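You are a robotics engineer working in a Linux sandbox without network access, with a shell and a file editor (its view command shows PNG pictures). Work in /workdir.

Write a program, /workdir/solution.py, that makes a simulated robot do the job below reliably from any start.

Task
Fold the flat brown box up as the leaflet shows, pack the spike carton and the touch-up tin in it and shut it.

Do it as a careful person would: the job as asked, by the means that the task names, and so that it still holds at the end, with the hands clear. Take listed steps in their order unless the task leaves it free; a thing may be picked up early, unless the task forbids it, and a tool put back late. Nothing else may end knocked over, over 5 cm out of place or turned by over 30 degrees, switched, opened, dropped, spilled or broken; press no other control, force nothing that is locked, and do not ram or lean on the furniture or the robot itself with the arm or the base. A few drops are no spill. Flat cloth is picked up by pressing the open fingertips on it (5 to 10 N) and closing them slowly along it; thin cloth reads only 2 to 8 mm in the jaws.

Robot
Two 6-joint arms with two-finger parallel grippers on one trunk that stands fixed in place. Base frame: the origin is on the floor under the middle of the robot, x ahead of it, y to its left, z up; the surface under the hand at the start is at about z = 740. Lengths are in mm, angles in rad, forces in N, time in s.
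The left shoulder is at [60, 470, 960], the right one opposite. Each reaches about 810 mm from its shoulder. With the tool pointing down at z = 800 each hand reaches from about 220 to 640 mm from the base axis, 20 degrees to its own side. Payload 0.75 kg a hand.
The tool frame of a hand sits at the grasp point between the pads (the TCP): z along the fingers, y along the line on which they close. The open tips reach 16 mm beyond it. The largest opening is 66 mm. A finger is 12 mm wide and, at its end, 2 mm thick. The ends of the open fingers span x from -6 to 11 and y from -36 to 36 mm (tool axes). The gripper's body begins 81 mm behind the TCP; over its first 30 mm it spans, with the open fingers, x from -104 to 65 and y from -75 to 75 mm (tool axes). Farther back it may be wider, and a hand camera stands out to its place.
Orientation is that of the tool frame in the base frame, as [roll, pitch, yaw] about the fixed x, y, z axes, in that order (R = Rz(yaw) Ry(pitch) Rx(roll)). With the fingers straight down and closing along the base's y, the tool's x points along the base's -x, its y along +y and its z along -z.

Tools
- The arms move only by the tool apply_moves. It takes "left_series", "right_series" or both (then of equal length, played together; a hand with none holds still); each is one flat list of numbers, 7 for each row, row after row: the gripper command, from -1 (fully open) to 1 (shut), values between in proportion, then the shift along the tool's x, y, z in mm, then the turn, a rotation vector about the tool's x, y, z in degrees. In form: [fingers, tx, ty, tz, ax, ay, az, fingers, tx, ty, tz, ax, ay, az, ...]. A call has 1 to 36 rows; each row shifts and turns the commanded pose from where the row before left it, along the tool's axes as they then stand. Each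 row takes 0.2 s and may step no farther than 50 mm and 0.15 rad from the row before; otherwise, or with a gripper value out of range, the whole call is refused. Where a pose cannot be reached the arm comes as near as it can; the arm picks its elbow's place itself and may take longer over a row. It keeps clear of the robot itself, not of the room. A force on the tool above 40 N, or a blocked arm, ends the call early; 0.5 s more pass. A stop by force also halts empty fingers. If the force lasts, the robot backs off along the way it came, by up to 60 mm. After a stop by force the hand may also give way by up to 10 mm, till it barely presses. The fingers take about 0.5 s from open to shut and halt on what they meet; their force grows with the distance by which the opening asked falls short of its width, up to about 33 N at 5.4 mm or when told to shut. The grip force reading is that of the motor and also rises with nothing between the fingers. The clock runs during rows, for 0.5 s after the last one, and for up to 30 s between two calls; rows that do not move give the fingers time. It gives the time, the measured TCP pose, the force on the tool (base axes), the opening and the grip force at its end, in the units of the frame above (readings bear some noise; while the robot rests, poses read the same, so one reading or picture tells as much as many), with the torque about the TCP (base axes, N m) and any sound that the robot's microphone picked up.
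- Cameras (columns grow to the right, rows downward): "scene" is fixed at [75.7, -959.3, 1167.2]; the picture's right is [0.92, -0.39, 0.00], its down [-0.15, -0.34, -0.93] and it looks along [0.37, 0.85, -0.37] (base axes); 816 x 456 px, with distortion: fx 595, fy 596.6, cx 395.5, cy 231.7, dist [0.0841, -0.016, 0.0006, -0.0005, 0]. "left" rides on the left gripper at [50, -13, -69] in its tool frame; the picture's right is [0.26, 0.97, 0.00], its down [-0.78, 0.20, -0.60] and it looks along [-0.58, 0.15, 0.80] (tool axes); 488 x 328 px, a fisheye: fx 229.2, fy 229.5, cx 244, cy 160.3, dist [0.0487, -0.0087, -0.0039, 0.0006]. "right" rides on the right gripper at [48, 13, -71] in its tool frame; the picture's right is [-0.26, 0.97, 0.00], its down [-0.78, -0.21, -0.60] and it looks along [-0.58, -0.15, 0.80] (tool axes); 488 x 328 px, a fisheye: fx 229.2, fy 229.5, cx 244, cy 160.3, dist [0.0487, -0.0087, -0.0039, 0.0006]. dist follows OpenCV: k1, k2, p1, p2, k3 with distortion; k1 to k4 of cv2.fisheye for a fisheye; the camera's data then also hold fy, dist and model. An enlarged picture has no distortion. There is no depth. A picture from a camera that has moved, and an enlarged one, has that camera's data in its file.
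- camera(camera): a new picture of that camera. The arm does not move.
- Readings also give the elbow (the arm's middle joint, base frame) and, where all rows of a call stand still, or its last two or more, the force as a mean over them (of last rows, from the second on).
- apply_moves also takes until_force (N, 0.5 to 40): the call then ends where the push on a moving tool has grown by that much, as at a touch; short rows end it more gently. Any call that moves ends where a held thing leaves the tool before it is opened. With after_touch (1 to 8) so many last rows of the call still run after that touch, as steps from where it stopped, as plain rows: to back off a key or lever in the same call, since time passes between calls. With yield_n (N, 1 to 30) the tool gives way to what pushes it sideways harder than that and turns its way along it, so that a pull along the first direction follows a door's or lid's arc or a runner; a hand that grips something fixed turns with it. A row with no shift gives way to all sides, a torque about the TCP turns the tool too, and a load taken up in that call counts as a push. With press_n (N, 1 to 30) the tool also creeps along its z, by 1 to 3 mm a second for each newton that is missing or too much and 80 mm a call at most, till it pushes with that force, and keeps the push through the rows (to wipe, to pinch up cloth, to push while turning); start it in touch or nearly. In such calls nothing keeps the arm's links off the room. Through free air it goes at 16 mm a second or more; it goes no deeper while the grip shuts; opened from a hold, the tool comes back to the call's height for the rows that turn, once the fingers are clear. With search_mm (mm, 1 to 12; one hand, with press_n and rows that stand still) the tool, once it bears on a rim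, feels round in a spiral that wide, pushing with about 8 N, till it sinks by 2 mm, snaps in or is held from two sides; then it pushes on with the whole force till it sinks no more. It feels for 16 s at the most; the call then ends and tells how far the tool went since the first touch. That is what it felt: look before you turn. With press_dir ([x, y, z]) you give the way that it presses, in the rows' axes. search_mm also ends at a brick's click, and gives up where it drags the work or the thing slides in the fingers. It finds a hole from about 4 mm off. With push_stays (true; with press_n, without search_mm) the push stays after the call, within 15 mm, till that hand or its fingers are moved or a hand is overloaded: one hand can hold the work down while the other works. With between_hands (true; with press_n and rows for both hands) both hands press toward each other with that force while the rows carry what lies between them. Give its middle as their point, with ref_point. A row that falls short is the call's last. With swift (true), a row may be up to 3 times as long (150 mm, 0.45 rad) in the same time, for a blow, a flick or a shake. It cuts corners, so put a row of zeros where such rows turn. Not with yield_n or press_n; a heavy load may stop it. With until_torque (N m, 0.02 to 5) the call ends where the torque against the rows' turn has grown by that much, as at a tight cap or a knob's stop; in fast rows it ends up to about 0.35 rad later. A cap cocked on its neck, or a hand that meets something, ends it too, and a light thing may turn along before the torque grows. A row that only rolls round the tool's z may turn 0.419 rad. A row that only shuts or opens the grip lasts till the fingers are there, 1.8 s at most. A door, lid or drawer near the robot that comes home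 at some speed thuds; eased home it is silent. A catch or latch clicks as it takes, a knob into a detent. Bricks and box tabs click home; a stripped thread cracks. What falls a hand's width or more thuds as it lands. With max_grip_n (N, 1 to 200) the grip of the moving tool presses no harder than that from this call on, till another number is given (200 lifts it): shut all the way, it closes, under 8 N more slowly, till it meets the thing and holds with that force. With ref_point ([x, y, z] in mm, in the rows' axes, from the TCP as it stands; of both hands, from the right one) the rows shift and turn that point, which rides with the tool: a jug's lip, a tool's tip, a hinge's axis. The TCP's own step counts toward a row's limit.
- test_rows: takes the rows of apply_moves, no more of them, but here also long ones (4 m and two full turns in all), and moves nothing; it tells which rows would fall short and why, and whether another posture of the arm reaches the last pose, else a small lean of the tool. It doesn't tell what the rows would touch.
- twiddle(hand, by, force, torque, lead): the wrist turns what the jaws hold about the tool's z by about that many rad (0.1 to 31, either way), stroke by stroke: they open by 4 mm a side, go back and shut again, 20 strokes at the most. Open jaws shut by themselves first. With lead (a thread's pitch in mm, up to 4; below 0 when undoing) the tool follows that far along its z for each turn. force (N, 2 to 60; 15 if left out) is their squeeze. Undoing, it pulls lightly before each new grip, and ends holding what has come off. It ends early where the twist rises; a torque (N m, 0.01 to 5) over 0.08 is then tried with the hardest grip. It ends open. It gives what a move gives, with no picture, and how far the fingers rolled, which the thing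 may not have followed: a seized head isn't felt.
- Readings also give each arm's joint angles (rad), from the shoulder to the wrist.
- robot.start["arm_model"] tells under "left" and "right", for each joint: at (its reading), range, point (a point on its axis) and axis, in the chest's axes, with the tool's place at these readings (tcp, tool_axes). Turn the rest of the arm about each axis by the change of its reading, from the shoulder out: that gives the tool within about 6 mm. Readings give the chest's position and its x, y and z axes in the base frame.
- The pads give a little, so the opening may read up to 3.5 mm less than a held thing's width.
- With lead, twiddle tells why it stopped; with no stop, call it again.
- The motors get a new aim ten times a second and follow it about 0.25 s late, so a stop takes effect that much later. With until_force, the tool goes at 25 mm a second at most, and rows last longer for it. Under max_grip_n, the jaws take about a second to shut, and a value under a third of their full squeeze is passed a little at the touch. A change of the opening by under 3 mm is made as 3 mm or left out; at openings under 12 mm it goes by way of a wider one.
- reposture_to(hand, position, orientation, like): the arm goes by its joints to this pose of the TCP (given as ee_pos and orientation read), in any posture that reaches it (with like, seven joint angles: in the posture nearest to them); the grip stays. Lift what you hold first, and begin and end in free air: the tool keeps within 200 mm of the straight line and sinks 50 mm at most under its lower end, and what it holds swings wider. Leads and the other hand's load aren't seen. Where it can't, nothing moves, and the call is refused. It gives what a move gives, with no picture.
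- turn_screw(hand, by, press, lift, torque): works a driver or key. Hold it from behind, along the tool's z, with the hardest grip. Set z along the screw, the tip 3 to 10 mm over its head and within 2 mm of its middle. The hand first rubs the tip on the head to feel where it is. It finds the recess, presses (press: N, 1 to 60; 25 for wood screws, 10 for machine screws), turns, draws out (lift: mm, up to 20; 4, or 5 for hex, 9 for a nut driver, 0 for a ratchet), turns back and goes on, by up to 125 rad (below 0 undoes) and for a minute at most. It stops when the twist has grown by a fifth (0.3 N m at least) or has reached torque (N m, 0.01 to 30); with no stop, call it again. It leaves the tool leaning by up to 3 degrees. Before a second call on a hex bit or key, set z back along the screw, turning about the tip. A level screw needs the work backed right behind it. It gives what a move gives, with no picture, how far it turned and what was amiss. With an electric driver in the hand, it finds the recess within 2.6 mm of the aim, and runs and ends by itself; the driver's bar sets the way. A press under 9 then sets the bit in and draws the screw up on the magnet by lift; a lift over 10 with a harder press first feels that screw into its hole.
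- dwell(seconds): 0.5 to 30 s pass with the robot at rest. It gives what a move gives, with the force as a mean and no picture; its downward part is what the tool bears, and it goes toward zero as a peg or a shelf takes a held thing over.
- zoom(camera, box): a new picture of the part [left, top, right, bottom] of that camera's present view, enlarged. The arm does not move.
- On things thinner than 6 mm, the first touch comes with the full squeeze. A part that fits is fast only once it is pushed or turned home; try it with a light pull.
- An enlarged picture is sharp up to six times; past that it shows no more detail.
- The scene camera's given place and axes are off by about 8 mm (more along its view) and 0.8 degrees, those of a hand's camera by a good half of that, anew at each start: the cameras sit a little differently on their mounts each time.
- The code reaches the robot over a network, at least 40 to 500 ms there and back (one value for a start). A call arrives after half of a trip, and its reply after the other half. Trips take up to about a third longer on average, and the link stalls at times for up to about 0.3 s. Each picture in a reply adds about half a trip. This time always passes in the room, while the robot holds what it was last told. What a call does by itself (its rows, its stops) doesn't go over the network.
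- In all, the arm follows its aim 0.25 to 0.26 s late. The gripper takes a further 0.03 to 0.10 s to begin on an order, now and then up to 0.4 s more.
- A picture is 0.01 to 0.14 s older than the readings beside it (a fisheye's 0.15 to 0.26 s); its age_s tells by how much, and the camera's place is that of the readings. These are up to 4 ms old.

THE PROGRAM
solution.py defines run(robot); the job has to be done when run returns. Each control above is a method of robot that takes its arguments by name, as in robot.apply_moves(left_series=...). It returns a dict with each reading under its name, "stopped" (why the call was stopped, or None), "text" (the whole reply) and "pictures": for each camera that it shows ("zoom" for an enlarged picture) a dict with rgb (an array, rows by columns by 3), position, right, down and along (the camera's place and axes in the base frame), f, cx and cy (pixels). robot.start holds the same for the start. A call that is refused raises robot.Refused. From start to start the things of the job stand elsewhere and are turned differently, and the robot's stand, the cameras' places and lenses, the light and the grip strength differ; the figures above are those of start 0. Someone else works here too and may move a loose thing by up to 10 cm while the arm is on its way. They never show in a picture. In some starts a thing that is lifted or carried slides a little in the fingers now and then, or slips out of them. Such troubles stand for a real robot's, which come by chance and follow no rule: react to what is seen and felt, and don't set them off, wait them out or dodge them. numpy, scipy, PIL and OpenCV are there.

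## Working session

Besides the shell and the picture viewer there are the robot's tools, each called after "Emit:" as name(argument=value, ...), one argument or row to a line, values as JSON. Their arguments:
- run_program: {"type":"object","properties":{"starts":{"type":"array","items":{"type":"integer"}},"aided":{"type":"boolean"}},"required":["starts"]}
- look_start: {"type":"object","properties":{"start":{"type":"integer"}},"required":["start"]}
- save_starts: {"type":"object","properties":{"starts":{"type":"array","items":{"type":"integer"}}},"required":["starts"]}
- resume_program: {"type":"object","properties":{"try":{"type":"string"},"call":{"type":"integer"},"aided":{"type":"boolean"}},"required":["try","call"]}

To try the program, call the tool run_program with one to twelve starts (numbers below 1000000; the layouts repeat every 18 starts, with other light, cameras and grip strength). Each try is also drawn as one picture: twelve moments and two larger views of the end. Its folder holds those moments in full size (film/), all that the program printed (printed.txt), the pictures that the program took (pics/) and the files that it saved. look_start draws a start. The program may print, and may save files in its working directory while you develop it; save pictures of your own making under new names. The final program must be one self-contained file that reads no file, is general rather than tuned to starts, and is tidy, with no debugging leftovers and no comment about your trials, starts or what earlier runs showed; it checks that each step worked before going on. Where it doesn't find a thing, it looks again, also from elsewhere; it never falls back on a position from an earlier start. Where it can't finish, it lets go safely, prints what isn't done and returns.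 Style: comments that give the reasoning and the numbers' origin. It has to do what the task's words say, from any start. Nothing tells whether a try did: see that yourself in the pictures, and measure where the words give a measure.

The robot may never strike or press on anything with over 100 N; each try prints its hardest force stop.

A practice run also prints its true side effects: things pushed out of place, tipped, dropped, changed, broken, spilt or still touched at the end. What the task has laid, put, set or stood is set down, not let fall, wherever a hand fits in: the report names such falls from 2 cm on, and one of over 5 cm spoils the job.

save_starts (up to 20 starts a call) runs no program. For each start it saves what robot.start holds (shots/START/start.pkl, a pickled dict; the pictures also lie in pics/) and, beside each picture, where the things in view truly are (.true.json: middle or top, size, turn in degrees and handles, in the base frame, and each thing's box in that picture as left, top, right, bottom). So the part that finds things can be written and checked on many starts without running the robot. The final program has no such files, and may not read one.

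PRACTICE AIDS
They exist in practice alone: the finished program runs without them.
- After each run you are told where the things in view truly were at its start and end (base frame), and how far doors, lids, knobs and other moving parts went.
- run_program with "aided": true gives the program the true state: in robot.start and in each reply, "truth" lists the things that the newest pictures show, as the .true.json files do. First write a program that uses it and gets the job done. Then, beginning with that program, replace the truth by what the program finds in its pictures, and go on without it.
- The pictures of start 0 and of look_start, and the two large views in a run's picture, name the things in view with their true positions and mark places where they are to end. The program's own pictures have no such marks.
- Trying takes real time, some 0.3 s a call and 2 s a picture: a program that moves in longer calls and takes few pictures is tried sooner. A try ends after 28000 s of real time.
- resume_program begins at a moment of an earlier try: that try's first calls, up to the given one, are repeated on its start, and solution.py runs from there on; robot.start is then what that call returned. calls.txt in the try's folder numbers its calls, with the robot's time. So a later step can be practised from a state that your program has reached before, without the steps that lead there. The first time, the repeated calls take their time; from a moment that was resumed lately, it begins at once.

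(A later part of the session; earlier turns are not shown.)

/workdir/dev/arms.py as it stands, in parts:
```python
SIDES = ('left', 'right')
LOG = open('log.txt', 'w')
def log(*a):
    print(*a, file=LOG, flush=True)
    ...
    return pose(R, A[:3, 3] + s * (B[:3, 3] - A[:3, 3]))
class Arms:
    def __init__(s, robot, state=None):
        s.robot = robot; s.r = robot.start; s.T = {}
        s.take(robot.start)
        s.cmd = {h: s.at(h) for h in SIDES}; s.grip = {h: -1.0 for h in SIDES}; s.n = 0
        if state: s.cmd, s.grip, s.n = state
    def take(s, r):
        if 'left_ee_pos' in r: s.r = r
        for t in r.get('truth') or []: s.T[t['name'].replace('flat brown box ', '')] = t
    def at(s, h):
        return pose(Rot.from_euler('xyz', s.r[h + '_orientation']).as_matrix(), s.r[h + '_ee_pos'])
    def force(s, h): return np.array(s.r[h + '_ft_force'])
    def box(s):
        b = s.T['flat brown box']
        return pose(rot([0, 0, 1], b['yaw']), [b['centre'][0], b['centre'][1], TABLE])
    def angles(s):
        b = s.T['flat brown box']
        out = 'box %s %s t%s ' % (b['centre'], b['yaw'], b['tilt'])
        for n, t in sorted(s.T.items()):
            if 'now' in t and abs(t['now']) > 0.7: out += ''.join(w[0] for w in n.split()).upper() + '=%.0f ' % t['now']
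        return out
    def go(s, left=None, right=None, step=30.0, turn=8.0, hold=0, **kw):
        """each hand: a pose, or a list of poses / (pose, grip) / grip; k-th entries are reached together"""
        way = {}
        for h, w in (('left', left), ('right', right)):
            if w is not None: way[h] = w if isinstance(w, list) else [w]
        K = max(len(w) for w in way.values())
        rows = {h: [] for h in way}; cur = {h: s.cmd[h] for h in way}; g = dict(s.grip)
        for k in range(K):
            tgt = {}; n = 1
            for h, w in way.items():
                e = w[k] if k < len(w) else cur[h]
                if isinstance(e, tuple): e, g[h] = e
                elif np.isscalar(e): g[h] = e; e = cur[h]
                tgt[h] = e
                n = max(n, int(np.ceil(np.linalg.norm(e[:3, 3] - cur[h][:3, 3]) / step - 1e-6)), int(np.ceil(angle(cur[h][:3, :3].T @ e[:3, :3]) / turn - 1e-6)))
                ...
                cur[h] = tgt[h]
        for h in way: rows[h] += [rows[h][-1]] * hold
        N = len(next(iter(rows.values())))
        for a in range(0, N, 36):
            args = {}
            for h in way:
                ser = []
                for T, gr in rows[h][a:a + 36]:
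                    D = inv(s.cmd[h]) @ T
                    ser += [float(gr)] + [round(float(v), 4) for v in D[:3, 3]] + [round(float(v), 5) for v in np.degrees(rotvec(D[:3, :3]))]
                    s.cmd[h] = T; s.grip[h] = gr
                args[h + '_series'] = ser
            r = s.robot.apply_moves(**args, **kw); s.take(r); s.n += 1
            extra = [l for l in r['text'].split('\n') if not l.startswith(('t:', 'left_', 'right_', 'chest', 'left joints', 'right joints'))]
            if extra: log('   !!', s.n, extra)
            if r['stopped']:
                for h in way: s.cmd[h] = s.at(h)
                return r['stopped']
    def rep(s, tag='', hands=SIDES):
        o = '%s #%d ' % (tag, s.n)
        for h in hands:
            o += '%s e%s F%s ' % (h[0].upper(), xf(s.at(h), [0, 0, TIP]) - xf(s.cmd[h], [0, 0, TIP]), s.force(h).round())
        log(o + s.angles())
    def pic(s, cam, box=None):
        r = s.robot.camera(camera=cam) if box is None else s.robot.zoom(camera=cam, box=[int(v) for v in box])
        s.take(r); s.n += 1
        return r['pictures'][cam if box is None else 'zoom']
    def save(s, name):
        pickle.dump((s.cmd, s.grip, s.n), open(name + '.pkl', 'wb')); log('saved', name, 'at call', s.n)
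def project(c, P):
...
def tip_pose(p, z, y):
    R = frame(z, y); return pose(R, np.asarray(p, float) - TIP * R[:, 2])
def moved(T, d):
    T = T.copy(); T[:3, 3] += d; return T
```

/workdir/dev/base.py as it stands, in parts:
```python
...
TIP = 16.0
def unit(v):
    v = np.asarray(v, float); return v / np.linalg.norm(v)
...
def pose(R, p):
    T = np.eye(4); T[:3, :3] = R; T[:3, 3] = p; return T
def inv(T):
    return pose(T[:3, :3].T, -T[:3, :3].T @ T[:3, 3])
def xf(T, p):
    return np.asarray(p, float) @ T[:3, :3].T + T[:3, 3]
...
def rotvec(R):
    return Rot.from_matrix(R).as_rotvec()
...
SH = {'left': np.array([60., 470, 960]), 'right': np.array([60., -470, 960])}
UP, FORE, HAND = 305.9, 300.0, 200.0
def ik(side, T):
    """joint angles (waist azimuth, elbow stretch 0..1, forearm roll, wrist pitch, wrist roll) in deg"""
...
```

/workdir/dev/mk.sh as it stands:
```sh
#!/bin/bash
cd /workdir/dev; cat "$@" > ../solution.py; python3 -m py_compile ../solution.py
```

```bash
cd /workdir/dev; cat ../runs/004_start7/log.txt; ls ../runs/004_start7 ../runs/004_start7/pics | tr '\n' ' '; cat > mont.py <<'E'
import sys, glob, cv2, numpy as np
def mont(files, out, cols=3, w=540):
    ims=[cv2.imread(f) if isinstance(f,str) else f for f in files]
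    ims=[cv2.resize(i,(w,int(i.shape[0]*w/i.shape[1])),interpolation=cv2.INTER_AREA if i.shape[1]>w else cv2.INTER_CUBIC) for i in ims]
    for i,f in zip(ims,files):
        if isinstance(f,str): cv2.putText(i,f.split('/')[-1][:-4],(3,14),0,0.5,(0,255,255),1)
    rows=[]
    for a in range(0,len(ims),cols):
        r=ims[a:a+cols]; h=max(i.shape[0] for i in r)
        r=[np.pad(i,((0,h-i.shape[0]),(0,0),(0,0))) for i in r]+[np.zeros((h,w,3),np.uint8)]*(cols-len(r))
        rows.append(np.hstack(r))
    m=np.vstack(rows); m=(255*(m/255.)**0.7).astype(np.uint8)
    cv2.imwrite(out,m)
if __name__=='__main__':
    mont(sys.argv[3:], '/tmp/m.png', int(sys.argv[1]), int(sys.argv[2]))
E
python3 mont.py 3 520 ../runs/004_start7/pics/*zoom.png $(ls ../runs/004_start7/pics/*left.png | tail -3)
```

```text
[ -27.4  341.8    0.    60.7 -101.6]
 #1 L e[ 0.9 -1.6 -1.5] F[ 6. -4. -1.] box [457.0, -117.0, 742.0] 137.0 t0 
[ -27.4  341.8    0.    60.7 -101.6]
 #4 L e[ 1.  -1.4 -1.5] F[ 3. -1. -1.] box [457.0, -117.0, 742.0] 137.0 t0 
[-27.4 341.8   0.   60.7 168.4]
   !! 7 ['left hand out of reach, approached as far as the arm can: row 11 (row 11: joint 6 at its end (1 is at the shoulder); short by 2.0 mm and 0.14 rad)']
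 #7 L e[ 1.  -1.2 -1.2] F[ 6. -3.  0.] box [457.0, -117.0, 742.0] 137.0 t0 
../runs/004_start7: calls.txt film film.png log.txt pics printed.txt solution.py z2.pkl z5.pkl z8.pkl  ../runs/004_start7/pics: 000_left.json 000_left.png 000_right.json 000_right.png 000_scene.json 000_scene.png 002_zoom.json 002_zoom.png 003_left.json 003_left.png 006_zoom.json 006_zoom.png 007_left.json 007_left.png 009_zoom.json 009_zoom.png 010_left.json 010_left.png 
```

View /tmp/m.png

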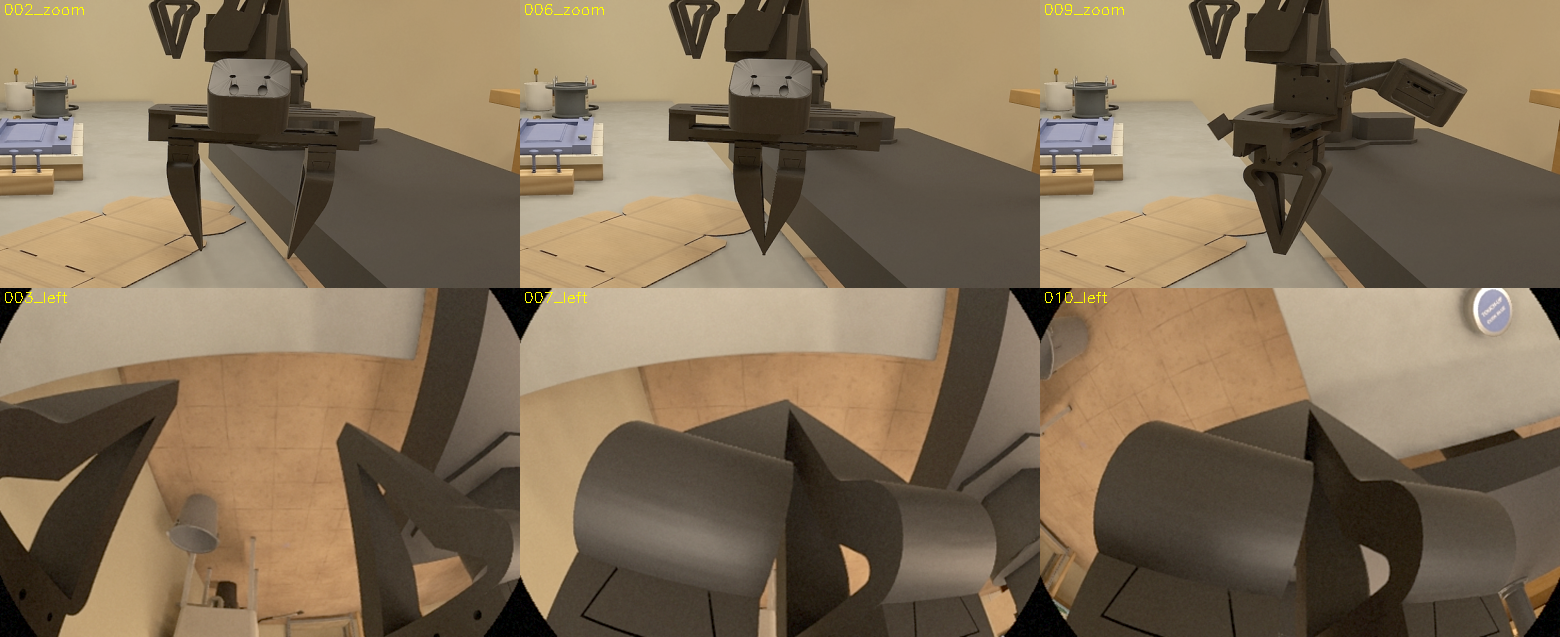

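```bash
cd /workdir/dev; cat > /tmp/g.py <<'E'
exec(open('base.py').read()); exec(open('arms.py').read().replace("open('log.txt', 'w')","None"))
ims=[]
for n,ax in ((2,1),(5,1),(8,0)):
    z,T=pickle.load(open(f'../runs/004_start7/z{n}.pkl','rb'))
    im=cv2.cvtColor(z['rgb'],cv2.COLOR_RGB2BGR); im=(255*(im/255.)**0.55).astype(np.uint8)
    K=2; im=cv2.resize(im,None,fx=K,fy=K,interpolation=cv2.INTER_CUBIC)
    e=np.eye(3)[ax]
    for a in range(-120,121,20):
        P=project(z,xf(T,[e*a+[0,0,16],e*a+[0,0,-184]]))*K
        cv2.line(im,tuple(P[0].astype(int)),tuple(P[1].astype(int)),(0,255,255) if a else (0,0,255),1)
    for b in range(16,-185,-20):
        P=project(z,xf(T,[e*-120+[0,0,b],e*120+[0,0,b]]))*K
        cv2.line(im,tuple(P[0].astype(int)),tuple(P[1].astype(int)),(0,255,255),1)
        cv2.putText(im,str(16-b),tuple(P[1].astype(int)),0,0.5,(0,0,0),1)
    c=project(z,xf(T,[0,0,0]))[0]*K; print(im.shape,c, T[:3,ax]@z['right'])
    ims.append(im[:, int(c[0])-380:int(c[0])+380])
cv2.imwrite('/tmp/m.png',np.hstack(ims[1:]))
E
python3 /tmp/g.py
```

```text
(906, 1632, 3) [799.4 782.6] 0.97633280355145
(906, 1632, 3) [799.7 783. ] 0.9769891251850632
(906, 1632, 3) [799.7 782.3] -0.8810070463589142
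```

View /tmp/m.png

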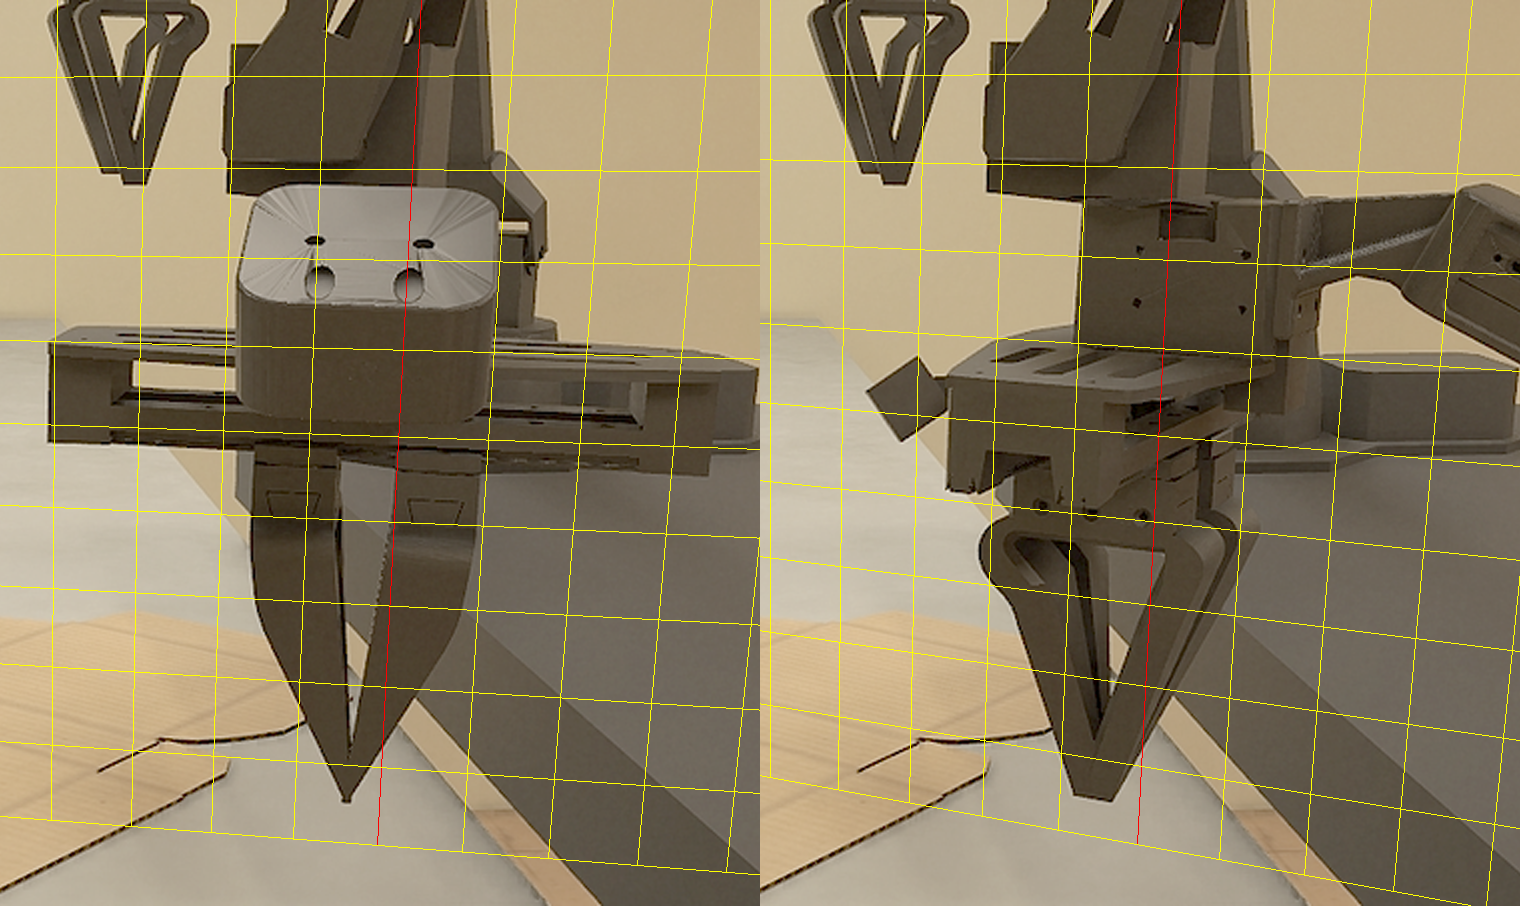

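```bash
cd /workdir/dev
cat > e2.py <<'E'
def run(robot):
    A = Arms(robot); B = A.box(); Rb = B[:3,:3]
    def P(p, z, y): return B @ tip_pose(p, z, y)
    def lean(d, deg): return np.r_[unit(d) * np.sin(np.radians(deg)), -np.cos(np.radians(deg))]
    # holder: left, on the floor
    zl = lean([0.3, 1], 30)
    H = lambda h: P([-35, -55, h], zl, [-1, 0, 0])
    zr = lean([-1, 0], 30)
    L = lambda x, h: P([x, 40, h], zr, [0, -1, 0])
    log(ik('left', H(3)), ik('right', L(150, 0)))
    A.go(left=(H(40), 1), right=(L(155, 40), 1)); A.rep('above')
    for h in (20, 12, 8, 4, 0, -4):
        A.go(left=H(h), right=L(155, h)); A.rep('h%d' % h)
    A.go(left=H(-10)); A.rep('press')
    A.pic('scene', [250, 180, 550, 380])
    for x in (150, 145, 140, 136, 132):
        A.go(right=L(x, -2)); A.rep('x%d' % x)
    for x, h in ((132, 3), (132, 8), (131, 14), (128, 20), (120, 22), (110, 25)):
        A.go(right=L(x, h)); A.rep('x%d h%d' % (x, h))
    A.pic('scene', [250, 180, 550, 380])
    A.save('s1')
E
./mk.sh base.py arms.py e2.py
```

```text
(no output)
```

Emit:
run_program(
  starts=[3],
  aided=true,
)

```text
start 3: the program ran to its end; ended at 20 s after 21 calls; force stops 0; side effects: kit box is still touched; picture: runs/005_start3/film.png
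truly, at the start (base frame, mm): flat brown box middle [442.0, 9.0, 742.0], turned -164.0 degrees; spike carton middle [620.0, 271.0, 750.0], turned 24.0 degrees; flat brown box inside top [442.0, 8.0, 743.0], turned -164.0 degrees; touch-up tin middle [347.0, 264.0, 750.0], turned 120.0 degrees; flat brown box right side middle [333.0, -23.0, 742.0], turned to -0.0 degrees (shut 90.0, open 0.0); flat brown box right front ear middle [303.0, 81.0, 742.0], turned to -0.0 degrees (shut 90.0, open 0.0); flat brown box right back ear middle [364.0, -126.0, 742.0], turned to -0.0 degrees (shut 90.0, open 0.0); flat brown box inner wall middle [395.0, 170.0, 742.0], turned to 0.0 degrees (shut 90.0, open 0.0); flat brown box wall top middle [403.0, 142.0, 742.0], turned to -0.0 degrees (shut 90.0, open 0.0); flat brown box front wall middle [411.0, 113.0, 742.0], turned to 0.0 degrees (shut 90.0, open 0.0); flat brown box back wall middle [473.0, -94.0, 742.0], turned to -0.1 degrees (shut 90.0, open 0.0); flat brown box right lid wing middle [404.0, -225.0, 741.0], turned to -0.0 degrees (shut 90.0, open 0.0); flat brown box left front ear middle [520.0, 144.0, 742.0], turned to -0.0 degrees (shut 90.0, open 0.0); flat brown box left side middle [551.0, 41.0, 742.0], turned to -0.0 degrees (shut 90.0, open 0.0); flat brown box lid middle [502.0, -193.0, 741.0], turned to 0.1 degrees (shut 90.0, open 0.0); flat brown box left back ear middle [581.0, -62.0, 742.0], turned to -0.0 degrees (shut 90.0, open 0.0)
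truly, at the end (base frame, mm): flat brown box middle [448.0, 2.0, 741.0], turned -164.0 degrees; spike carton middle [620.0, 271.0, 750.0], turned 24.0 degrees; flat brown box inside top [448.0, 0.0, 743.0], turned -164.0 degrees; touch-up tin middle [347.0, 264.0, 750.0], turned 120.0 degrees; flat brown box right side middle [339.0, -29.0, 741.0], turned to 0.0 degrees (shut 90.0, open 0.0); flat brown box front wall middle [418.0, 106.0, 742.0], turned to 0.1 degrees (shut 90.0, open 0.0); flat brown box right back ear middle [369.0, -133.0, 742.0], turned to 0.2 degrees (shut 90.0, open 0.0); flat brown box wall top middle [409.0, 135.0, 742.0], turned to -0.0 degrees (shut 90.0, open 0.0); flat brown box left front ear middle [526.0, 137.0, 742.0], turned to 0.0 degrees (shut 90.0, open 0.0); flat brown box left side middle [556.0, 34.0, 742.0], turned to 0.1 degrees (shut 90.0, open 0.0); flat brown box inner wall middle [401.0, 163.0, 742.0], turned to -0.0 degrees (shut 90.0, open 0.0); flat brown box back wall middle [478.0, -102.0, 742.0], turned to 0.0 degrees (shut 90.0, open 0.0); flat brown box right front ear middle [309.0, 74.0, 742.0], turned to 0.1 degrees (shut 90.0, open 0.0); flat brown box right lid wing middle [409.0, -233.0, 742.0], turned to 0.0 degrees (shut 90.0, open 0.0); flat brown box left back ear middle [586.0, -70.0, 742.0], turned to 0.0 degrees (shut 90.0, open 0.0); flat brown box lid middle [507.0, -201.0, 742.0], turned to -0.0 degrees (shut 90.0, open 0.0)
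truly, parts that move: flat brown box right side turns from 90 (shut) to 0 (open) degrees: -0 at the start, -0 to 0.1 on the way, 0 at the end; flat brown box right front ear turns from 90 (shut) to 0 (open) degrees: -0 at the start, -0 to 0.1 on the way, 0.1 at the end; flat brown box right back ear turns from 90 (shut) to 0 (open) degrees: -0 at the start, -0 to 0.2 on the way, 0.2 at the end; flat brown box inner wall turns from 90 (shut) to 0 (open) degrees: 0 at the start, 0 to 0 on the way, -0 at the end; flat brown box wall top turns from 90 (shut) to 0 (open) degrees: -0 at the start, -0 to -0 on the way, -0 at the end; flat brown box front wall turns from 90 (shut) to 0 (open) degrees: 0 at the start, 0 to 0.1 on the way, 0.1 at the end; flat brown box back wall turns from 90 (shut) to 0 (open) degrees: -0.1 at the start, -0.1 to -0 on the way, 0 at the end; flat brown box right lid wing turns from 90 (shut) to 0 (open) degrees: -0 at the start, -0 to -0 on the way, 0 at the end
```

```bash
cd /workdir/dev; cat > last.sh <<'E'
#!/bin/bash
# show log of newest run and montage of its pictures
d=$(ls -dt /workdir/runs/*/ | head -1); echo $d; cat $d/log.txt; grep -A30 Traceback $d/printed.txt
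f=$(ls $d/pics/*.png | grep -v /000_); [ -n "$f" ] && python3 /workdir/dev/mont.py ${1:-3} ${2:-520} $f
E
chmod +x last.sh; ./last.sh 2 700
```

```text
/workdir/runs/005_start3/
[-35.9 496.7 -39.6  39.9  68.7] [ 68.6 398.2 -56.9  28.3 102. ]
above #1 L e[ 3.   3.2 -0.3] F[-4.  4.  1.] R e[2.6 4.3 7.6] F[0. 1. 3.] box [442.0, 9.0, 742.0] -164.0 t0 
h20 #2 L e[3.4 2.1 3.4] F[-0.  1.  2.] R e[2.8 4.6 7.8] F[1. 2. 2.] box [442.0, 9.0, 742.0] -164.0 t0 
h12 #3 L e[2.8 2.  3. ] F[-1.  1.  2.] R e[2.9 4.3 8.3] F[1. 1. 1.] box [442.0, 9.0, 742.0] -164.0 t0 
h8 #4 L e[2.7 2.  4. ] F[-2.  3.  4.] R e[2.4 3.  6.7] F[-0. -0.  2.] box [442.0, 9.0, 742.0] -164.0 t0 
h4 #5 L e[3.5 1.1 7.8] F[-6.  6. 11.] R e[2.4 2.8 7.4] F[-0. -1.  2.] box [443.0, 8.0, 741.0] -164.0 t0 
h0 #6 L e[ 4.8 -0.2 11.8] F[-7.  6. 14.] R e[2.3 3.4 7.7] F[-0.  0.  2.] box [444.0, 7.0, 741.0] -164.0 t0 
h-4 #7 L e[ 6.  -1.7 15.7] F[-8.  8. 18.] R e[2.1 2.5 8.6] F[-3. -4.  7.] box [445.0, 5.0, 741.0] -164.0 t0 
press #8 L e[ 8.3 -3.7 21.4] F[-8. 10. 23.] R e[2.2 2.7 8.6] F[-4. -7. 11.] box [447.0, 3.0, 741.0] -164.0 t0 
x150 #10 L e[ 8.4 -3.9 21.4] F[-9.  9. 23.] R e[-2.4  1.6  6.6] F[-4. -8.  9.] box [447.0, 3.0, 741.0] -164.0 t0 
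x145 #11 L e[ 8.6 -3.9 21.4] F[-9.  8. 23.] R e[-6.1  1.9  6.5] F[ -8. -12.  13.] box [447.0, 3.0, 741.0] -164.0 t0 
x140 #12 L e[ 8.7 -4.  21.4] F[-9.  9. 23.] R e[-8.6  3.7  6.8] F[-11. -13.  15.] box [447.0, 3.0, 741.0] -164.0 t0 
x136 #13 L e[ 8.8 -4.1 21.4] F[-9.  8. 22.] R e[-10.6   4.8   6.5] F[-10. -11.  13.] box [447.0, 3.0, 741.0] -164.0 t0 
x132 #14 L e[ 8.8 -4.2 21.4] F[-9.  9. 23.] R e[-11.8   5.6   6.6] F[-10.  -9.  15.] box [447.0, 3.0, 741.0] -164.0 t0 
x132 h3 #15 L e[ 8.8 -4.4 21.6] F[-9.  8. 22.] R e[-11.3   5.9   1.6] F[-6. -2.  4.] box [447.0, 3.0, 741.0] -164.0 t0 
x132 h8 #16 L e[ 8.8 -4.6 21.7] F[-8.  8. 23.] R e[-8.9  3.6 -3.4] F[-1. -1. -2.] box [447.0, 2.0, 741.0] -164.0 t0 
x131 h14 #17 L e[ 8.9 -4.7 21.7] F[-7.  8. 22.] R e[-3.3 -3.3 -9.3] F[-0. -0. -3.] box [448.0, 2.0, 741.0] -164.0 t0 
x128 h20 #18 L e[ 9.  -4.7 21.7] F[-8.  9. 22.] R e[-3.4 -3.9 -9.4] F[-1. -1. -3.] box [448.0, 2.0, 741.0] -164.0 t0 
x120 h22 #19 L e[ 9.1 -4.8 21.7] F[-8.  8. 22.] R e[-4.  -3.8 -7.3] F[-0. -2. -2.] box [448.0, 2.0, 741.0] -164.0 t0 
x110 h25 #20 L e[ 9.1 -4.8 21.7] F[-8.  7. 21.] R e[-2.2 -1.8 -2.8] F[-2. -4. -1.] box [448.0, 2.0, 741.0] -164.0 t0 
saved s1 at call 21
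```

View /tmp/m.png

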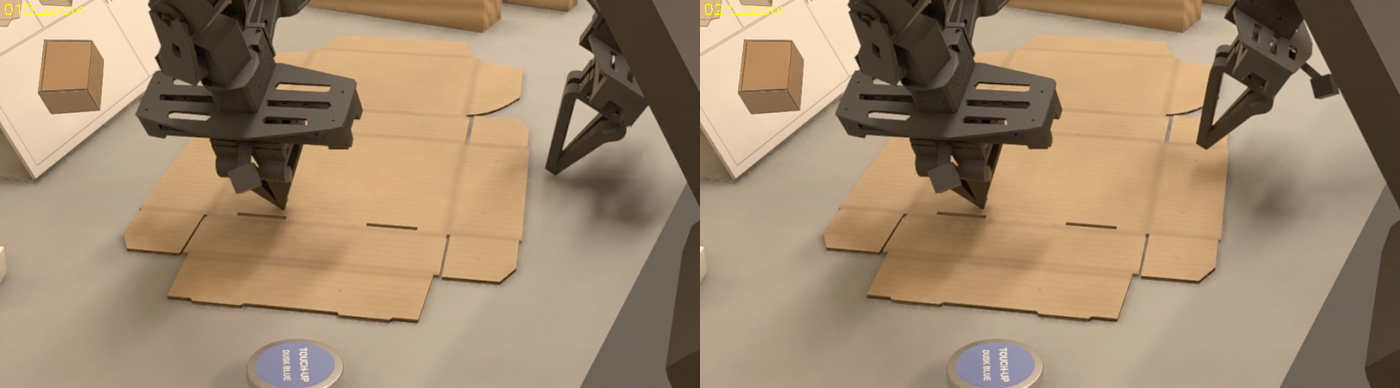

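```bash
cd /workdir/dev; cat >> base.py <<'E'
def fk(side, q):
    """q (deg): azimuth, upper arm elevation, elbow bend, forearm roll, wrist pitch, wrist roll"""
    az, up, bend, roll, pitch, spin = np.radians(q)
    d = lambda e: np.array([np.cos(e) * np.cos(az), np.cos(e) * np.sin(az), np.sin(e)])
    fx = d(up - bend); fy = np.array([-np.sin(az), np.cos(az), 0]); fz = np.cross(fx, fy)
    ax = np.cos(roll) * fy + np.sin(roll) * fz
    z = np.cos(pitch) * fx + np.sin(pitch) * np.cross(ax, fx)
    y = np.cos(spin) * ax + np.sin(spin) * np.cross(z, ax)
    return pose(np.column_stack([np.cross(y, z), y, z]), SH[side] + UP * d(up) + FORE * fx + HAND * z)
def joints(side, T):
    az, d, roll, pitch, spin = ik(side, T)
    w = T[:3, 3] - HAND * T[:3, 2] - SH[side]
    up = np.arctan2(w[2], np.hypot(w[0], w[1])) + np.arccos(np.clip((d * d + UP**2 - FORE**2) / (2 * d * UP), -1, 1))
    bend = np.pi - np.arccos(np.clip((UP**2 + FORE**2 - d * d) / (2 * UP * FORE), -1, 1))
    return np.array([az, np.degrees(up), np.degrees(bend), roll, pitch, spin])
E
cat > e3.py <<'E'
def run(robot):
    A = Arms(robot); rng = np.random.default_rng(0); D = []
    home = {'left': tip_pose([330, 250, 900], [0.2, -0.2, -1], [1, 1, 0]), 'right': tip_pose([330, -250, 900], [0.2, 0.2, -1], [-1, 1, 0])}
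    A.go(**home)
    q0 = {h: joints(h, home[h]) for h in SIDES}; q = dict(q0)
    def rec(tag):
        D.append((tag, {h: (joints(h, A.cmd[h]), joints(h, A.at(h)), np.array(A.r[h + '_joint angles']), A.force(h), np.array(A.r[h + '_torque'])) for h in SIDES}))
    for k in range(16):
        q = {h: q0[h] + rng.uniform(-1, 1, 6) * [8, 8, 15, 25, 15, 40] for h in SIDES}
        A.go(**{h: fk(h, q[h]) for h in SIDES}, step=rng.choice([10, 40]), turn=rng.choice([3, 8])); rec('big')
        if k % 4 == 0: A.go(**{h: A.cmd[h] for h in SIDES}, hold=5); rec('rest')
    q = dict(q0); A.go(**home)
    for s in [1] * 8 + [-1] * 12:
        q = {h: q[h] + s * 0.3 for h in SIDES}
        A.go(**{h: fk(h, q[h]) for h in SIDES}); rec('small')
    pickle.dump(D, open('d.pkl', 'wb'))
E
python3 -c "
from base import *
for h in SH:
    q=np.array([30,60,80,-40,70,100.]); print(joints(h,fk(h,q)))"; ./mk.sh base.py arms.py e3.py
```

```text
[ 30.  60.  80. -40.  70. 100.]
[ 30.  60.  80. -40.  70. 100.]
```

Emit:
run_program(
  starts=[4],
)

```text
start 4: the program ran to its end; ended at 78 s after 42 calls; force stops 0; side effects: none; picture: runs/006_start4/film.png
truly, at the start (base frame, mm): flat brown box middle [428.0, -48.0, 741.0], turned 39.0 degrees; spike carton middle [625.0, 221.0, 750.0], turned 93.0 degrees; flat brown box inside top [427.0, -47.0, 743.0], turned 39.0 degrees; touch-up tin middle [354.0, 295.0, 750.0], turned -46.0 degrees; flat brown box right lid wing middle [374.0, 183.0, 741.0], turned to 0.0 degrees (shut 90.0, open 0.0); flat brown box right back ear middle [449.0, 106.0, 741.0], turned to 0.0 degrees (shut 90.0, open 0.0); flat brown box left back ear middle [273.0, -35.0, 741.0], turned to 0.0 degrees (shut 90.0, open 0.0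); flat brown box lid middle [296.0, 116.0, 741.0], turned to 0.0 degrees (shut 90.0, open 0.0); flat brown box left side middle [340.0, -119.0, 741.0], turned to -0.0 degrees (shut 90.0, open 0.0); flat brown box lid flap middle [234.0, 193.0, 741.0], turned to 0.0 degrees (shut 90.0, open 0.0); flat brown box back wall middle [360.0, 36.0, 741.0], turned to -0.0 degrees (shut 90.0, open 0.0); flat brown box left lid wing middle [214.0, 55.0, 741.0], turned to 0.0 degrees (shut 90.0, open 0.0); flat brown box left front ear middle [407.0, -203.0, 741.0], turned to -0.0 degrees (shut 90.0, open 0.0); flat brown box right side middle [516.0, 22.0, 741.0], turned to -0.0 degrees (shut 90.0, open 0.0); flat brown box front wall middle [496.0, -133.0, 741.0], turned to -0.0 degrees (shut 90.0, open 0.0); flat brown box wall top middle [515.0, -156.0, 741.0], turned to -0.0 degrees (shut 90.0, open 0.0)
truly, at the end (base frame, mm): flat brown box middle [428.0, -48.0, 741.0], turned 39.0 degrees; spike carton middle [625.0, 221.0, 750.0], turned 93.0 degrees; flat brown box inside top [427.0, -47.0, 743.0], turned 39.0 degrees; touch-up tin middle [354.0, 295.0, 750.0], turned -46.0 degrees; flat brown box right lid wing middle [374.0, 183.0, 741.0], turned to 0.0 degrees (shut 90.0, open 0.0); flat brown box left front ear middle [407.0, -203.0, 741.0], turned to -0.0 degrees (shut 90.0, open 0.0); flat brown box lid flap middle [234.0, 193.0, 741.0], turned to 0.0 degrees (shut 90.0, open 0.0); flat brown box lid middle [296.0, 116.0, 741.0], turned to 0.0 degrees (shut 90.0, open 0.0); flat brown box left side middle [340.0, -119.0, 741.0], turned to -0.0 degrees (shut 90.0, open 0.0); blue spike middle [501.0, -405.0, 785.0], turned -90.0 degrees; flat brown box right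 back ear middle [449.0, 106.0, 741.0], turned to 0.0 degrees (shut 90.0, open 0.0); flat brown box front wall middle [496.0, -133.0, 741.0], turned to -0.0 degrees (shut 90.0, open 0.0); flat brown box wall top middle [515.0, -156.0, 741.0], turned to -0.0 degrees (shut 90.0, open 0.0); flat brown box back wall middle [360.0, 36.0, 741.0], turned to -0.0 degrees (shut 90.0, open 0.0); flat brown box inner wall middle [533.0, -179.0, 741.0], turned to -0.0 degrees (shut 90.0, open 0.0); flat brown box left lid wing middle [214.0, 55.0, 741.0], turned to 0.0 degrees (shut 90.0, open 0.0)
truly, parts that move: flat brown box right lid wing turns from 90 (shut) to 0 (open) degrees: 0 at the start, 0 to 0 on the way, 0 at the end; flat brown box right back ear turns from 90 (shut) to 0 (open) degrees: 0 at the start, 0 to 0 on the way, 0 at the end; flat brown box left back ear turns from 90 (shut) to 0 (open) degrees: 0 at the start, 0 to 0 on the way, 0 at the end; flat brown box lid turns from 90 (shut) to 0 (open) degrees: 0 at the start, 0 to 0 on the way, 0 at the end; flat brown box left side turns from 90 (shut) to 0 (open) degrees: -0 at the start, -0 to -0 on the way, -0 at the end; flat brown box lid flap turns from 90 (shut) to 0 (open) degrees: 0 at the start, 0 to 0 on the way, 0 at the end; flat brown box back wall turns from 90 (shut) to 0 (open) degrees: -0 at the start, -0 to -0 on the way, -0 at the end; flat brown box left lid wing turns from 90 (shut) to 0 (open) degrees: 0 at the start, 0 to 0 on the way, 0 at the end
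```

```bash
cd /workdir/dev; d=$(ls -dt /workdir/runs/*/ | head -1); cat $d/log.txt; python3 -c "
import pickle, numpy as np
np.set_printoptions(precision=2,suppress=True,linewidth=200,floatmode='fixed',sign=' ')
D=pickle.load(open('$d/d.pkl','rb'))
for h in ['right']:
  last=None
  for tag,d in D:
    c,m,ja,F,M=d[h]
    print(tag[0],''.join('+' if v>0.01 else '-' if v<-0.01 else '0' for v in (c-last if last is not None else c*0)),m-c, d['left'][1]-d['left'][0] if tag=='small' else c.round().astype(int)); last=c
"
```

```text
b 000000 [-0.04 -0.19  0.22  0.18 -0.51 -0.04] [ 40  87 116  25  52 -49]
r 000000 [ 0.03 -0.14  0.32  0.48 -0.60 -0.43] [ 40  87 116  25  52 -49]
b -----+ [ 0.11  0.70  0.81  0.73 -0.45 -0.33] [  37   76  104   11   47    0]
b -++--+ [-0.06 -0.50 -0.23  1.50  0.06 -0.94] [ 32  87 116  -7  43  22]
b +-+-+- [-0.22  0.63 -0.21  0.81 -0.62 -0.25] [ 44  79 119 -18  53  14]
b ---+-- [-0.03  0.47  0.39  0.93  0.29 -0.69] [ 34  77 112 -12  31  -2]
r 000000 [-0.04  0.42  0.30  0.97  0.15 -0.69] [ 34  77 112 -12  31  -2]
b ++++++ [-0.07 -0.42 -0.10  0.19 -0.70 -0.27] [  45   83  129    3   41    1]
b -+-+-+ [ 0.31 -0.33  0.78  0.76 -0.05 -0.88] [  37   87  121   24   31   10]
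b +++-++ [-0.34 -0.51 -0.28  1.14 -0.45 -0.71] [  46   90  125    2   35   15]
b ----+- [ 0.21  0.53  0.19  0.96 -0.31 -0.21] [ 40  76 122 -21  51  -8]
r 000000 [ 0.27  0.52  0.18  0.82 -0.31 -0.06] [ 40  76 122 -21  51  -8]
b -+-+-- [-0.02  0.52  0.51  0.44  0.19 -0.66] [ 39  80 107  22  35 -39]
b +++-++ [-0.03 -0.26 -0.13  0.75 -0.83 -0.41] [ 43  86 129  -4  45  -1]
b +---+- [ 0.13  0.42  0.51  0.38 -0.48  0.52] [ 43  76 111 -18  48 -27]
b -+++-+ [ 0.20 -0.43 -0.19  0.45 -0.09 -0.61] [ 38  91 123  -7  36  20]
r 000000 [ 0.01 -0.22 -0.01  0.68 -0.19 -0.49] [ 38  91 123  -7  36  20]
b +-+++- [-0.02  0.63 -0.21  0.15 -0.58 -0.16] [  43   86  129   24   50   20]
b ------ [ 0.34  0.68  0.80 -0.07  0.08  0.40] [ 39  85 106   4  44 -42]
b -+++++ [ 0.02 -0.72  0.40  0.72 -0.23 -0.68] [  33   86  106    7   46   28]
s +-+--- [-0.34 -0.06 -0.19  0.69 -0.38 -0.74] [ 0.15 -0.58  0.18 -0.41 -0.15  0.86]
s ++++++ [-0.14 -0.42 -0.47  0.42 -0.41 -0.69] [ 0.04 -0.64 -0.09 -0.61 -0.48  0.94]
s ++++++ [ 0.10 -0.70 -0.12  0.15 -0.78  0.15] [ 0.05 -0.84 -0.43 -0.51 -0.22  0.70]
s ++++++ [-0.14 -0.75 -0.31  0.43 -0.55 -0.34] [-0.02 -0.76 -0.54 -0.37 -0.46  0.42]
s ++++++ [-0.30 -0.92 -0.34  0.62 -0.50 -0.51] [-0.04 -0.61 -0.28 -0.51 -0.66  0.83]
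s ++++++ [-0.06 -0.63 -0.06  0.20 -0.76 -0.20] [ 0.15 -0.74 -0.50 -0.72 -0.27  1.17]
s ++++++ [-0.16 -0.70 -0.19  0.50 -0.72 -0.67] [ 0.18 -0.67 -0.34 -0.85 -0.40  1.20]
s ++++++ [-0.09 -0.66 -0.20  0.28 -0.30 -0.62] [ 0.14 -0.69 -0.53 -0.53 -0.35  1.00]
s ------ [ 0.20 -0.34  0.10  0.58  0.02 -0.33] [ 0.42 -0.41 -0.13 -0.58 -0.22  1.29]
s ------ [ 0.39 -0.06  0.28  0.32  0.11 -0.02] [ 0.46 -0.13  0.08 -0.36 -0.40  0.94]
s ------ [ 0.19  0.27  0.51  0.58 -0.39 -0.32] [ 0.14  0.17  0.28  0.00 -0.11  0.48]
s ------ [ 0.18  0.29  0.47  0.54 -0.16 -0.35] [ 0.30  0.31  0.45  0.02  0.10  0.56]
s ------ [ 0.02  0.25  0.56  0.78 -0.15 -0.63] [ 0.29  0.38  0.48  0.12 -0.13  0.69]
s ------ [ 0.12  0.50  0.74  0.79 -0.32 -0.61] [ 0.33  0.45  0.50 -0.13  0.07  0.97]
s ------ [-0.04  0.30  0.41  0.95 -0.07 -0.58] [ 0.29  0.26  0.28 -0.12  0.33  1.09]
s ------ [ 0.11  0.45  0.60  0.74 -0.10 -0.18] [ 0.25  0.24  0.29  0.06  0.03  0.60]
s ------ [ 0.31  0.34  0.52  0.29 -0.08  0.14] [ 0.28  0.43  0.44 -0.02  0.01  0.80]
s ------ [ 0.10  0.33  0.57  0.61 -0.06 -0.29] [ 0.33  0.27  0.41 -0.14  0.11  0.96]
s ------ [ 0.11  0.24  0.39  0.92  0.03 -0.44] [ 0.29  0.15  0.27  0.03 -0.13  0.98]
s ------ [ 0.17  0.27  0.47  1.07  0.08 -0.53] [ 0.21  0.27  0.49  0.16 -0.11  0.33]
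```

```bash
cd /workdir/dev; cat >> base.py <<'E'
def jac(side, q, tip=0.0):
    """6x6: mm and rad of the tool per rad of each joint"""
    T = fk(side, q); J = np.zeros((6, 6))
    for i in range(6):
        U = fk(side, q + 0.01 * np.eye(6)[i])
        J[:, i] = np.r_[xf(U, [0, 0, tip]) - xf(T, [0, 0, tip]), rotvec(U[:3, :3] @ T[:3, :3].T)] / np.radians(0.01)
    return J
E
python3 -c "
from base import *
np.set_printoptions(precision=2)
D=pickle.load(open('../runs/006_start4/d.pkl','rb'))
for h in ['left','right']:
  E=[];TT=[];G=[];S=[];last=None;s=np.zeros(6)
  for tag,d in D:
    c,m,ja,F,M=d[h]; J=jac(h,m); J[:3]/=1000
    if last is not None: s=np.clip(s+(c-last)/np.array([.15,.5,.38,.2,.3,.2]),-1,1)
    last=c; S.append(s)
    TT.append(J.T@np.r_[F,M]); E.append(np.radians(m-c))
    R=fk(h,m)[:3,:3]
    G.append([J.T@np.r_[0,0,-1,np.cross(R@p,[0,0,-1])] for p in ([0,0,0],[.1,0,0],[0,.1,0],[0,0,.1])])
  E=np.array(E);TT=np.array(TT);G=np.array(G);S=np.array(S)
  for j in range(6):
    k=np.polyfit(E[:,j],TT[:,j],1)
    X=np.c_[S[2:,j],G[2:,0,j]-0.7*G[2:,0,j]*0+ (G[2:,1,j]-G[2:,0,j])*0.5+(G[2:,3,j]-G[2:,0,j])*-0.7,np.ones(len(S)-2)]
    w=np.linalg.lstsq(X,np.degrees(E[2:,j]),rcond=None)[0]
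    print(h,j,k,'corr %.2f'%np.corrcoef(E[:,j],TT[:,j])[0,1],'tau rng',TT[:,j].min().round(2),TT[:,j].max().round(2),'fit',w,'res %.2f'%np.std(X@w-np.degrees(E[2:,j])))
"
```

```text
left 0 [23.37 -0.08] corr 0.43 tau rng -0.67 0.45 fit [-1.01e-01  1.87e+11  1.13e-01] res 0.18
left 1 [ 6.99 -0.3 ] corr 0.13 tau rng -1.24 0.95 fit [-0.45 -0.97 -0.32] res 0.22
left 2 [170.61   0.14] corr 0.87 tau rng -2.19 2.29 fit [-0.42  1.86 -0.43] res 0.15
left 3 [4.36 0.03] corr 0.31 tau rng -0.27 0.27 fit [-0.24 -2.44 -0.1 ] res 0.36
left 4 [98.97  0.39] corr 0.49 tau rng -1.34 1.25 fit [-0.17  0.41 -0.18] res 0.18
left 5 [-0.66  0.01] corr -0.15 tau rng -0.06 0.08 fit [-0.19 22.95  0.6 ] res 0.43
right 0 [12.94 -0.  ] corr 0.19 tau rng -0.45 0.49 fit [-1.29e-01  5.45e+10  4.56e-03] res 0.13
right 1 [10.78 -0.18] corr 0.30 tau rng -1.24 0.57 fit [-0.44 -0.89 -0.31] res 0.27
right 2 [176.35  -0.4 ] corr 0.83 tau rng -1.88 1.84 fit [-0.34  1.65 -0.24] res 0.14
right 3 [ 4.01 -0.04] corr 0.20 tau rng -0.2 0.3 fit [-0.12 -0.78  0.61] res 0.29
right 4 [113.39   0.61] corr 0.68 tau rng -1.27 1.08 fit [-0.2   2.61 -0.26] res 0.19
right 5 [1.9  0.01] corr 0.24 tau rng -0.08 0.08 fit [-0.03 18.66 -0.39] res 0.29
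```

```bash
cd /workdir/dev; python3 - <<'E'
s=open('arms.py').read()
a=s.index('class Arms:'); b=s.index('    def take(')
s=s[:a]+'''DEAD = np.array([0.15, 0.48, 0.38, 0.2, 0.25, 0.15])
class Arms:
    def __init__(s, robot, state=None):
        s.robot = robot; s.r = robot.start; s.T = {}
        s.take(robot.start)
        s.cmd = {h: s.at(h) for h in SIDES}; s.grip = {h: -1.0 for h in SIDES}; s.n = 0
        s.aim = dict(s.cmd); s.fr = {h: np.zeros(6) for h in SIDES}; s.bias = {h: np.zeros(6) for h in SIDES}
        if state: s.__dict__.update(pickle.load(open(state, 'rb')))
'''+s[b:]
s=s.replace("def go(s, left=None, right=None, step=30.0, turn=8.0, hold=0, **kw):","def go(s, left=None, right=None, step=30.0, turn=7.0, hold=0, learn=(), **kw):")
s=s.replace("cur = {h: s.cmd[h] for h in way}","cur = {h: s.aim[h] for h in way}")
s=s.replace('''                    D = inv(s.cmd[h]) @ T
''','''                    q = joints(h, T)
                    s.fr[h] = np.clip(s.fr[h] + (q - joints(h, s.aim[h])) / 0.1, -1, 1)
                    s.aim[h] = T
                    T = fk(h, q + DEAD * s.fr[h] + s.bias[h])
                    D = inv(s.cmd[h]) @ T
''')
s=s.replace('''                for h in way: s.cmd[h] = s.at(h)
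                return r['stopped']
''','''                for h in way: s.aim[h] = s.cmd[h] = s.at(h); s.fr[h] = np.zeros(6)
                return r['stopped']
        for h in (way if learn is True else learn):
            s.bias[h] = s.bias[h] - 0.7 * (joints(h, s.at(h)) - joints(h, s.aim[h]))
''')
s=s.replace('''o += '%s e%s F%s ' % (h[0].upper(), xf(s.at(h), [0, 0, TIP]) - xf(s.cmd[h], [0, 0, TIP]), s.force(h).round())''',
'''B = s.box(); R = B[:3, :3].T
            o += '%s p%s e%s F%s ' % (h[0].upper(), I(xf(inv(B) @ s.at(h), [0, 0, TIP])), I(R @ (xf(s.at(h), [0, 0, TIP]) - xf(s.aim[h], [0, 0, TIP]))), I(R @ s.force(h)))''')
s=s.replace("pickle.dump((s.cmd, s.grip, s.n), open(name + '.pkl', 'wb'))","pickle.dump({k: getattr(s, k) for k in 'cmd aim fr bias grip n'.split()}, open(name + '.pkl', 'wb'))")
s=s.replace("out = 'box %s %s t%s ' % (b['centre'], b['yaw'], b['tilt'])","out = 'box%s y%d t%d ' % (I(b['centre']), b['yaw'], b['tilt'])")
s+='''def I(v): return '(' + ','.join('%d' % round(x) for x in v) + ')'
def lean(d, deg): return np.r_[unit(d) * np.sin(np.radians(deg)), -np.cos(np.radians(deg))]
def look(A, p, w=150):
    c = A.robot.start['pictures']['scene'] if 'scene' in A.robot.start.get('pictures', {}) else A.scene
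    u, v = project(c, p)[0]; h = w * 0.56
    u = np.clip(u, w, 816 - w); v = np.clip(v, h, 456 - h)
    return A.pic('scene', [u - w, v - h, u + w, v + h])
'''
s=s.replace("if state: s.__dict__","s.scene = robot.start.get('pictures', {}).get('scene')\n        if state: s.__dict__").replace("'cmd aim fr bias grip n'","'cmd aim fr bias grip n scene'").replace("c = A.robot.start['pictures']['scene'] if 'scene' in A.robot.start.get('pictures', {}) else A.scene","c = A.scene")
open('arms.py','w').write(s)
E
cat > e4.py <<'E'
def run(robot):
    A = Arms(robot); B = A.box()
    def P(p, z, y): return B @ tip_pose(p, z, y)
    H = lambda h: P([20, 55, h], lean([0, -1], 25), [1, 0, 0])
    zr = lean([1, 0], 50)
    def L(x, h):
        T = P([x, -10, h], zr, [0, 0, 1]); return moved(T, 33 * T[:3, 1])
    log(ik('left', H(3)), ik('right', L(-150, 0)))
    A.go(left=H(40), right=L(-155, 40), learn=True); A.rep('above')
    A.go(left=H(25), right=L(-155, 25), learn=True); A.rep('above')
    for h in (12, 8, 4, 0):
        A.go(left=H(h), right=L(-152, h)); A.rep('h%d' % h)
    A.go(left=H(-5)); A.rep('press')
    B = A.box()
    look(A, xf(B, [-100, 0, 30]))
    for x in (-146, -140, -134, -128, -122, -116):
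        A.go(right=L(x, -1)); A.rep('x%d' % x, ['right'])
    look(A, xf(B, [-100, 0, 30])); A.pic('right')
    A.save('s1')
E
./mk.sh base.py arms.py e4.py
```

```text
(no output)
```

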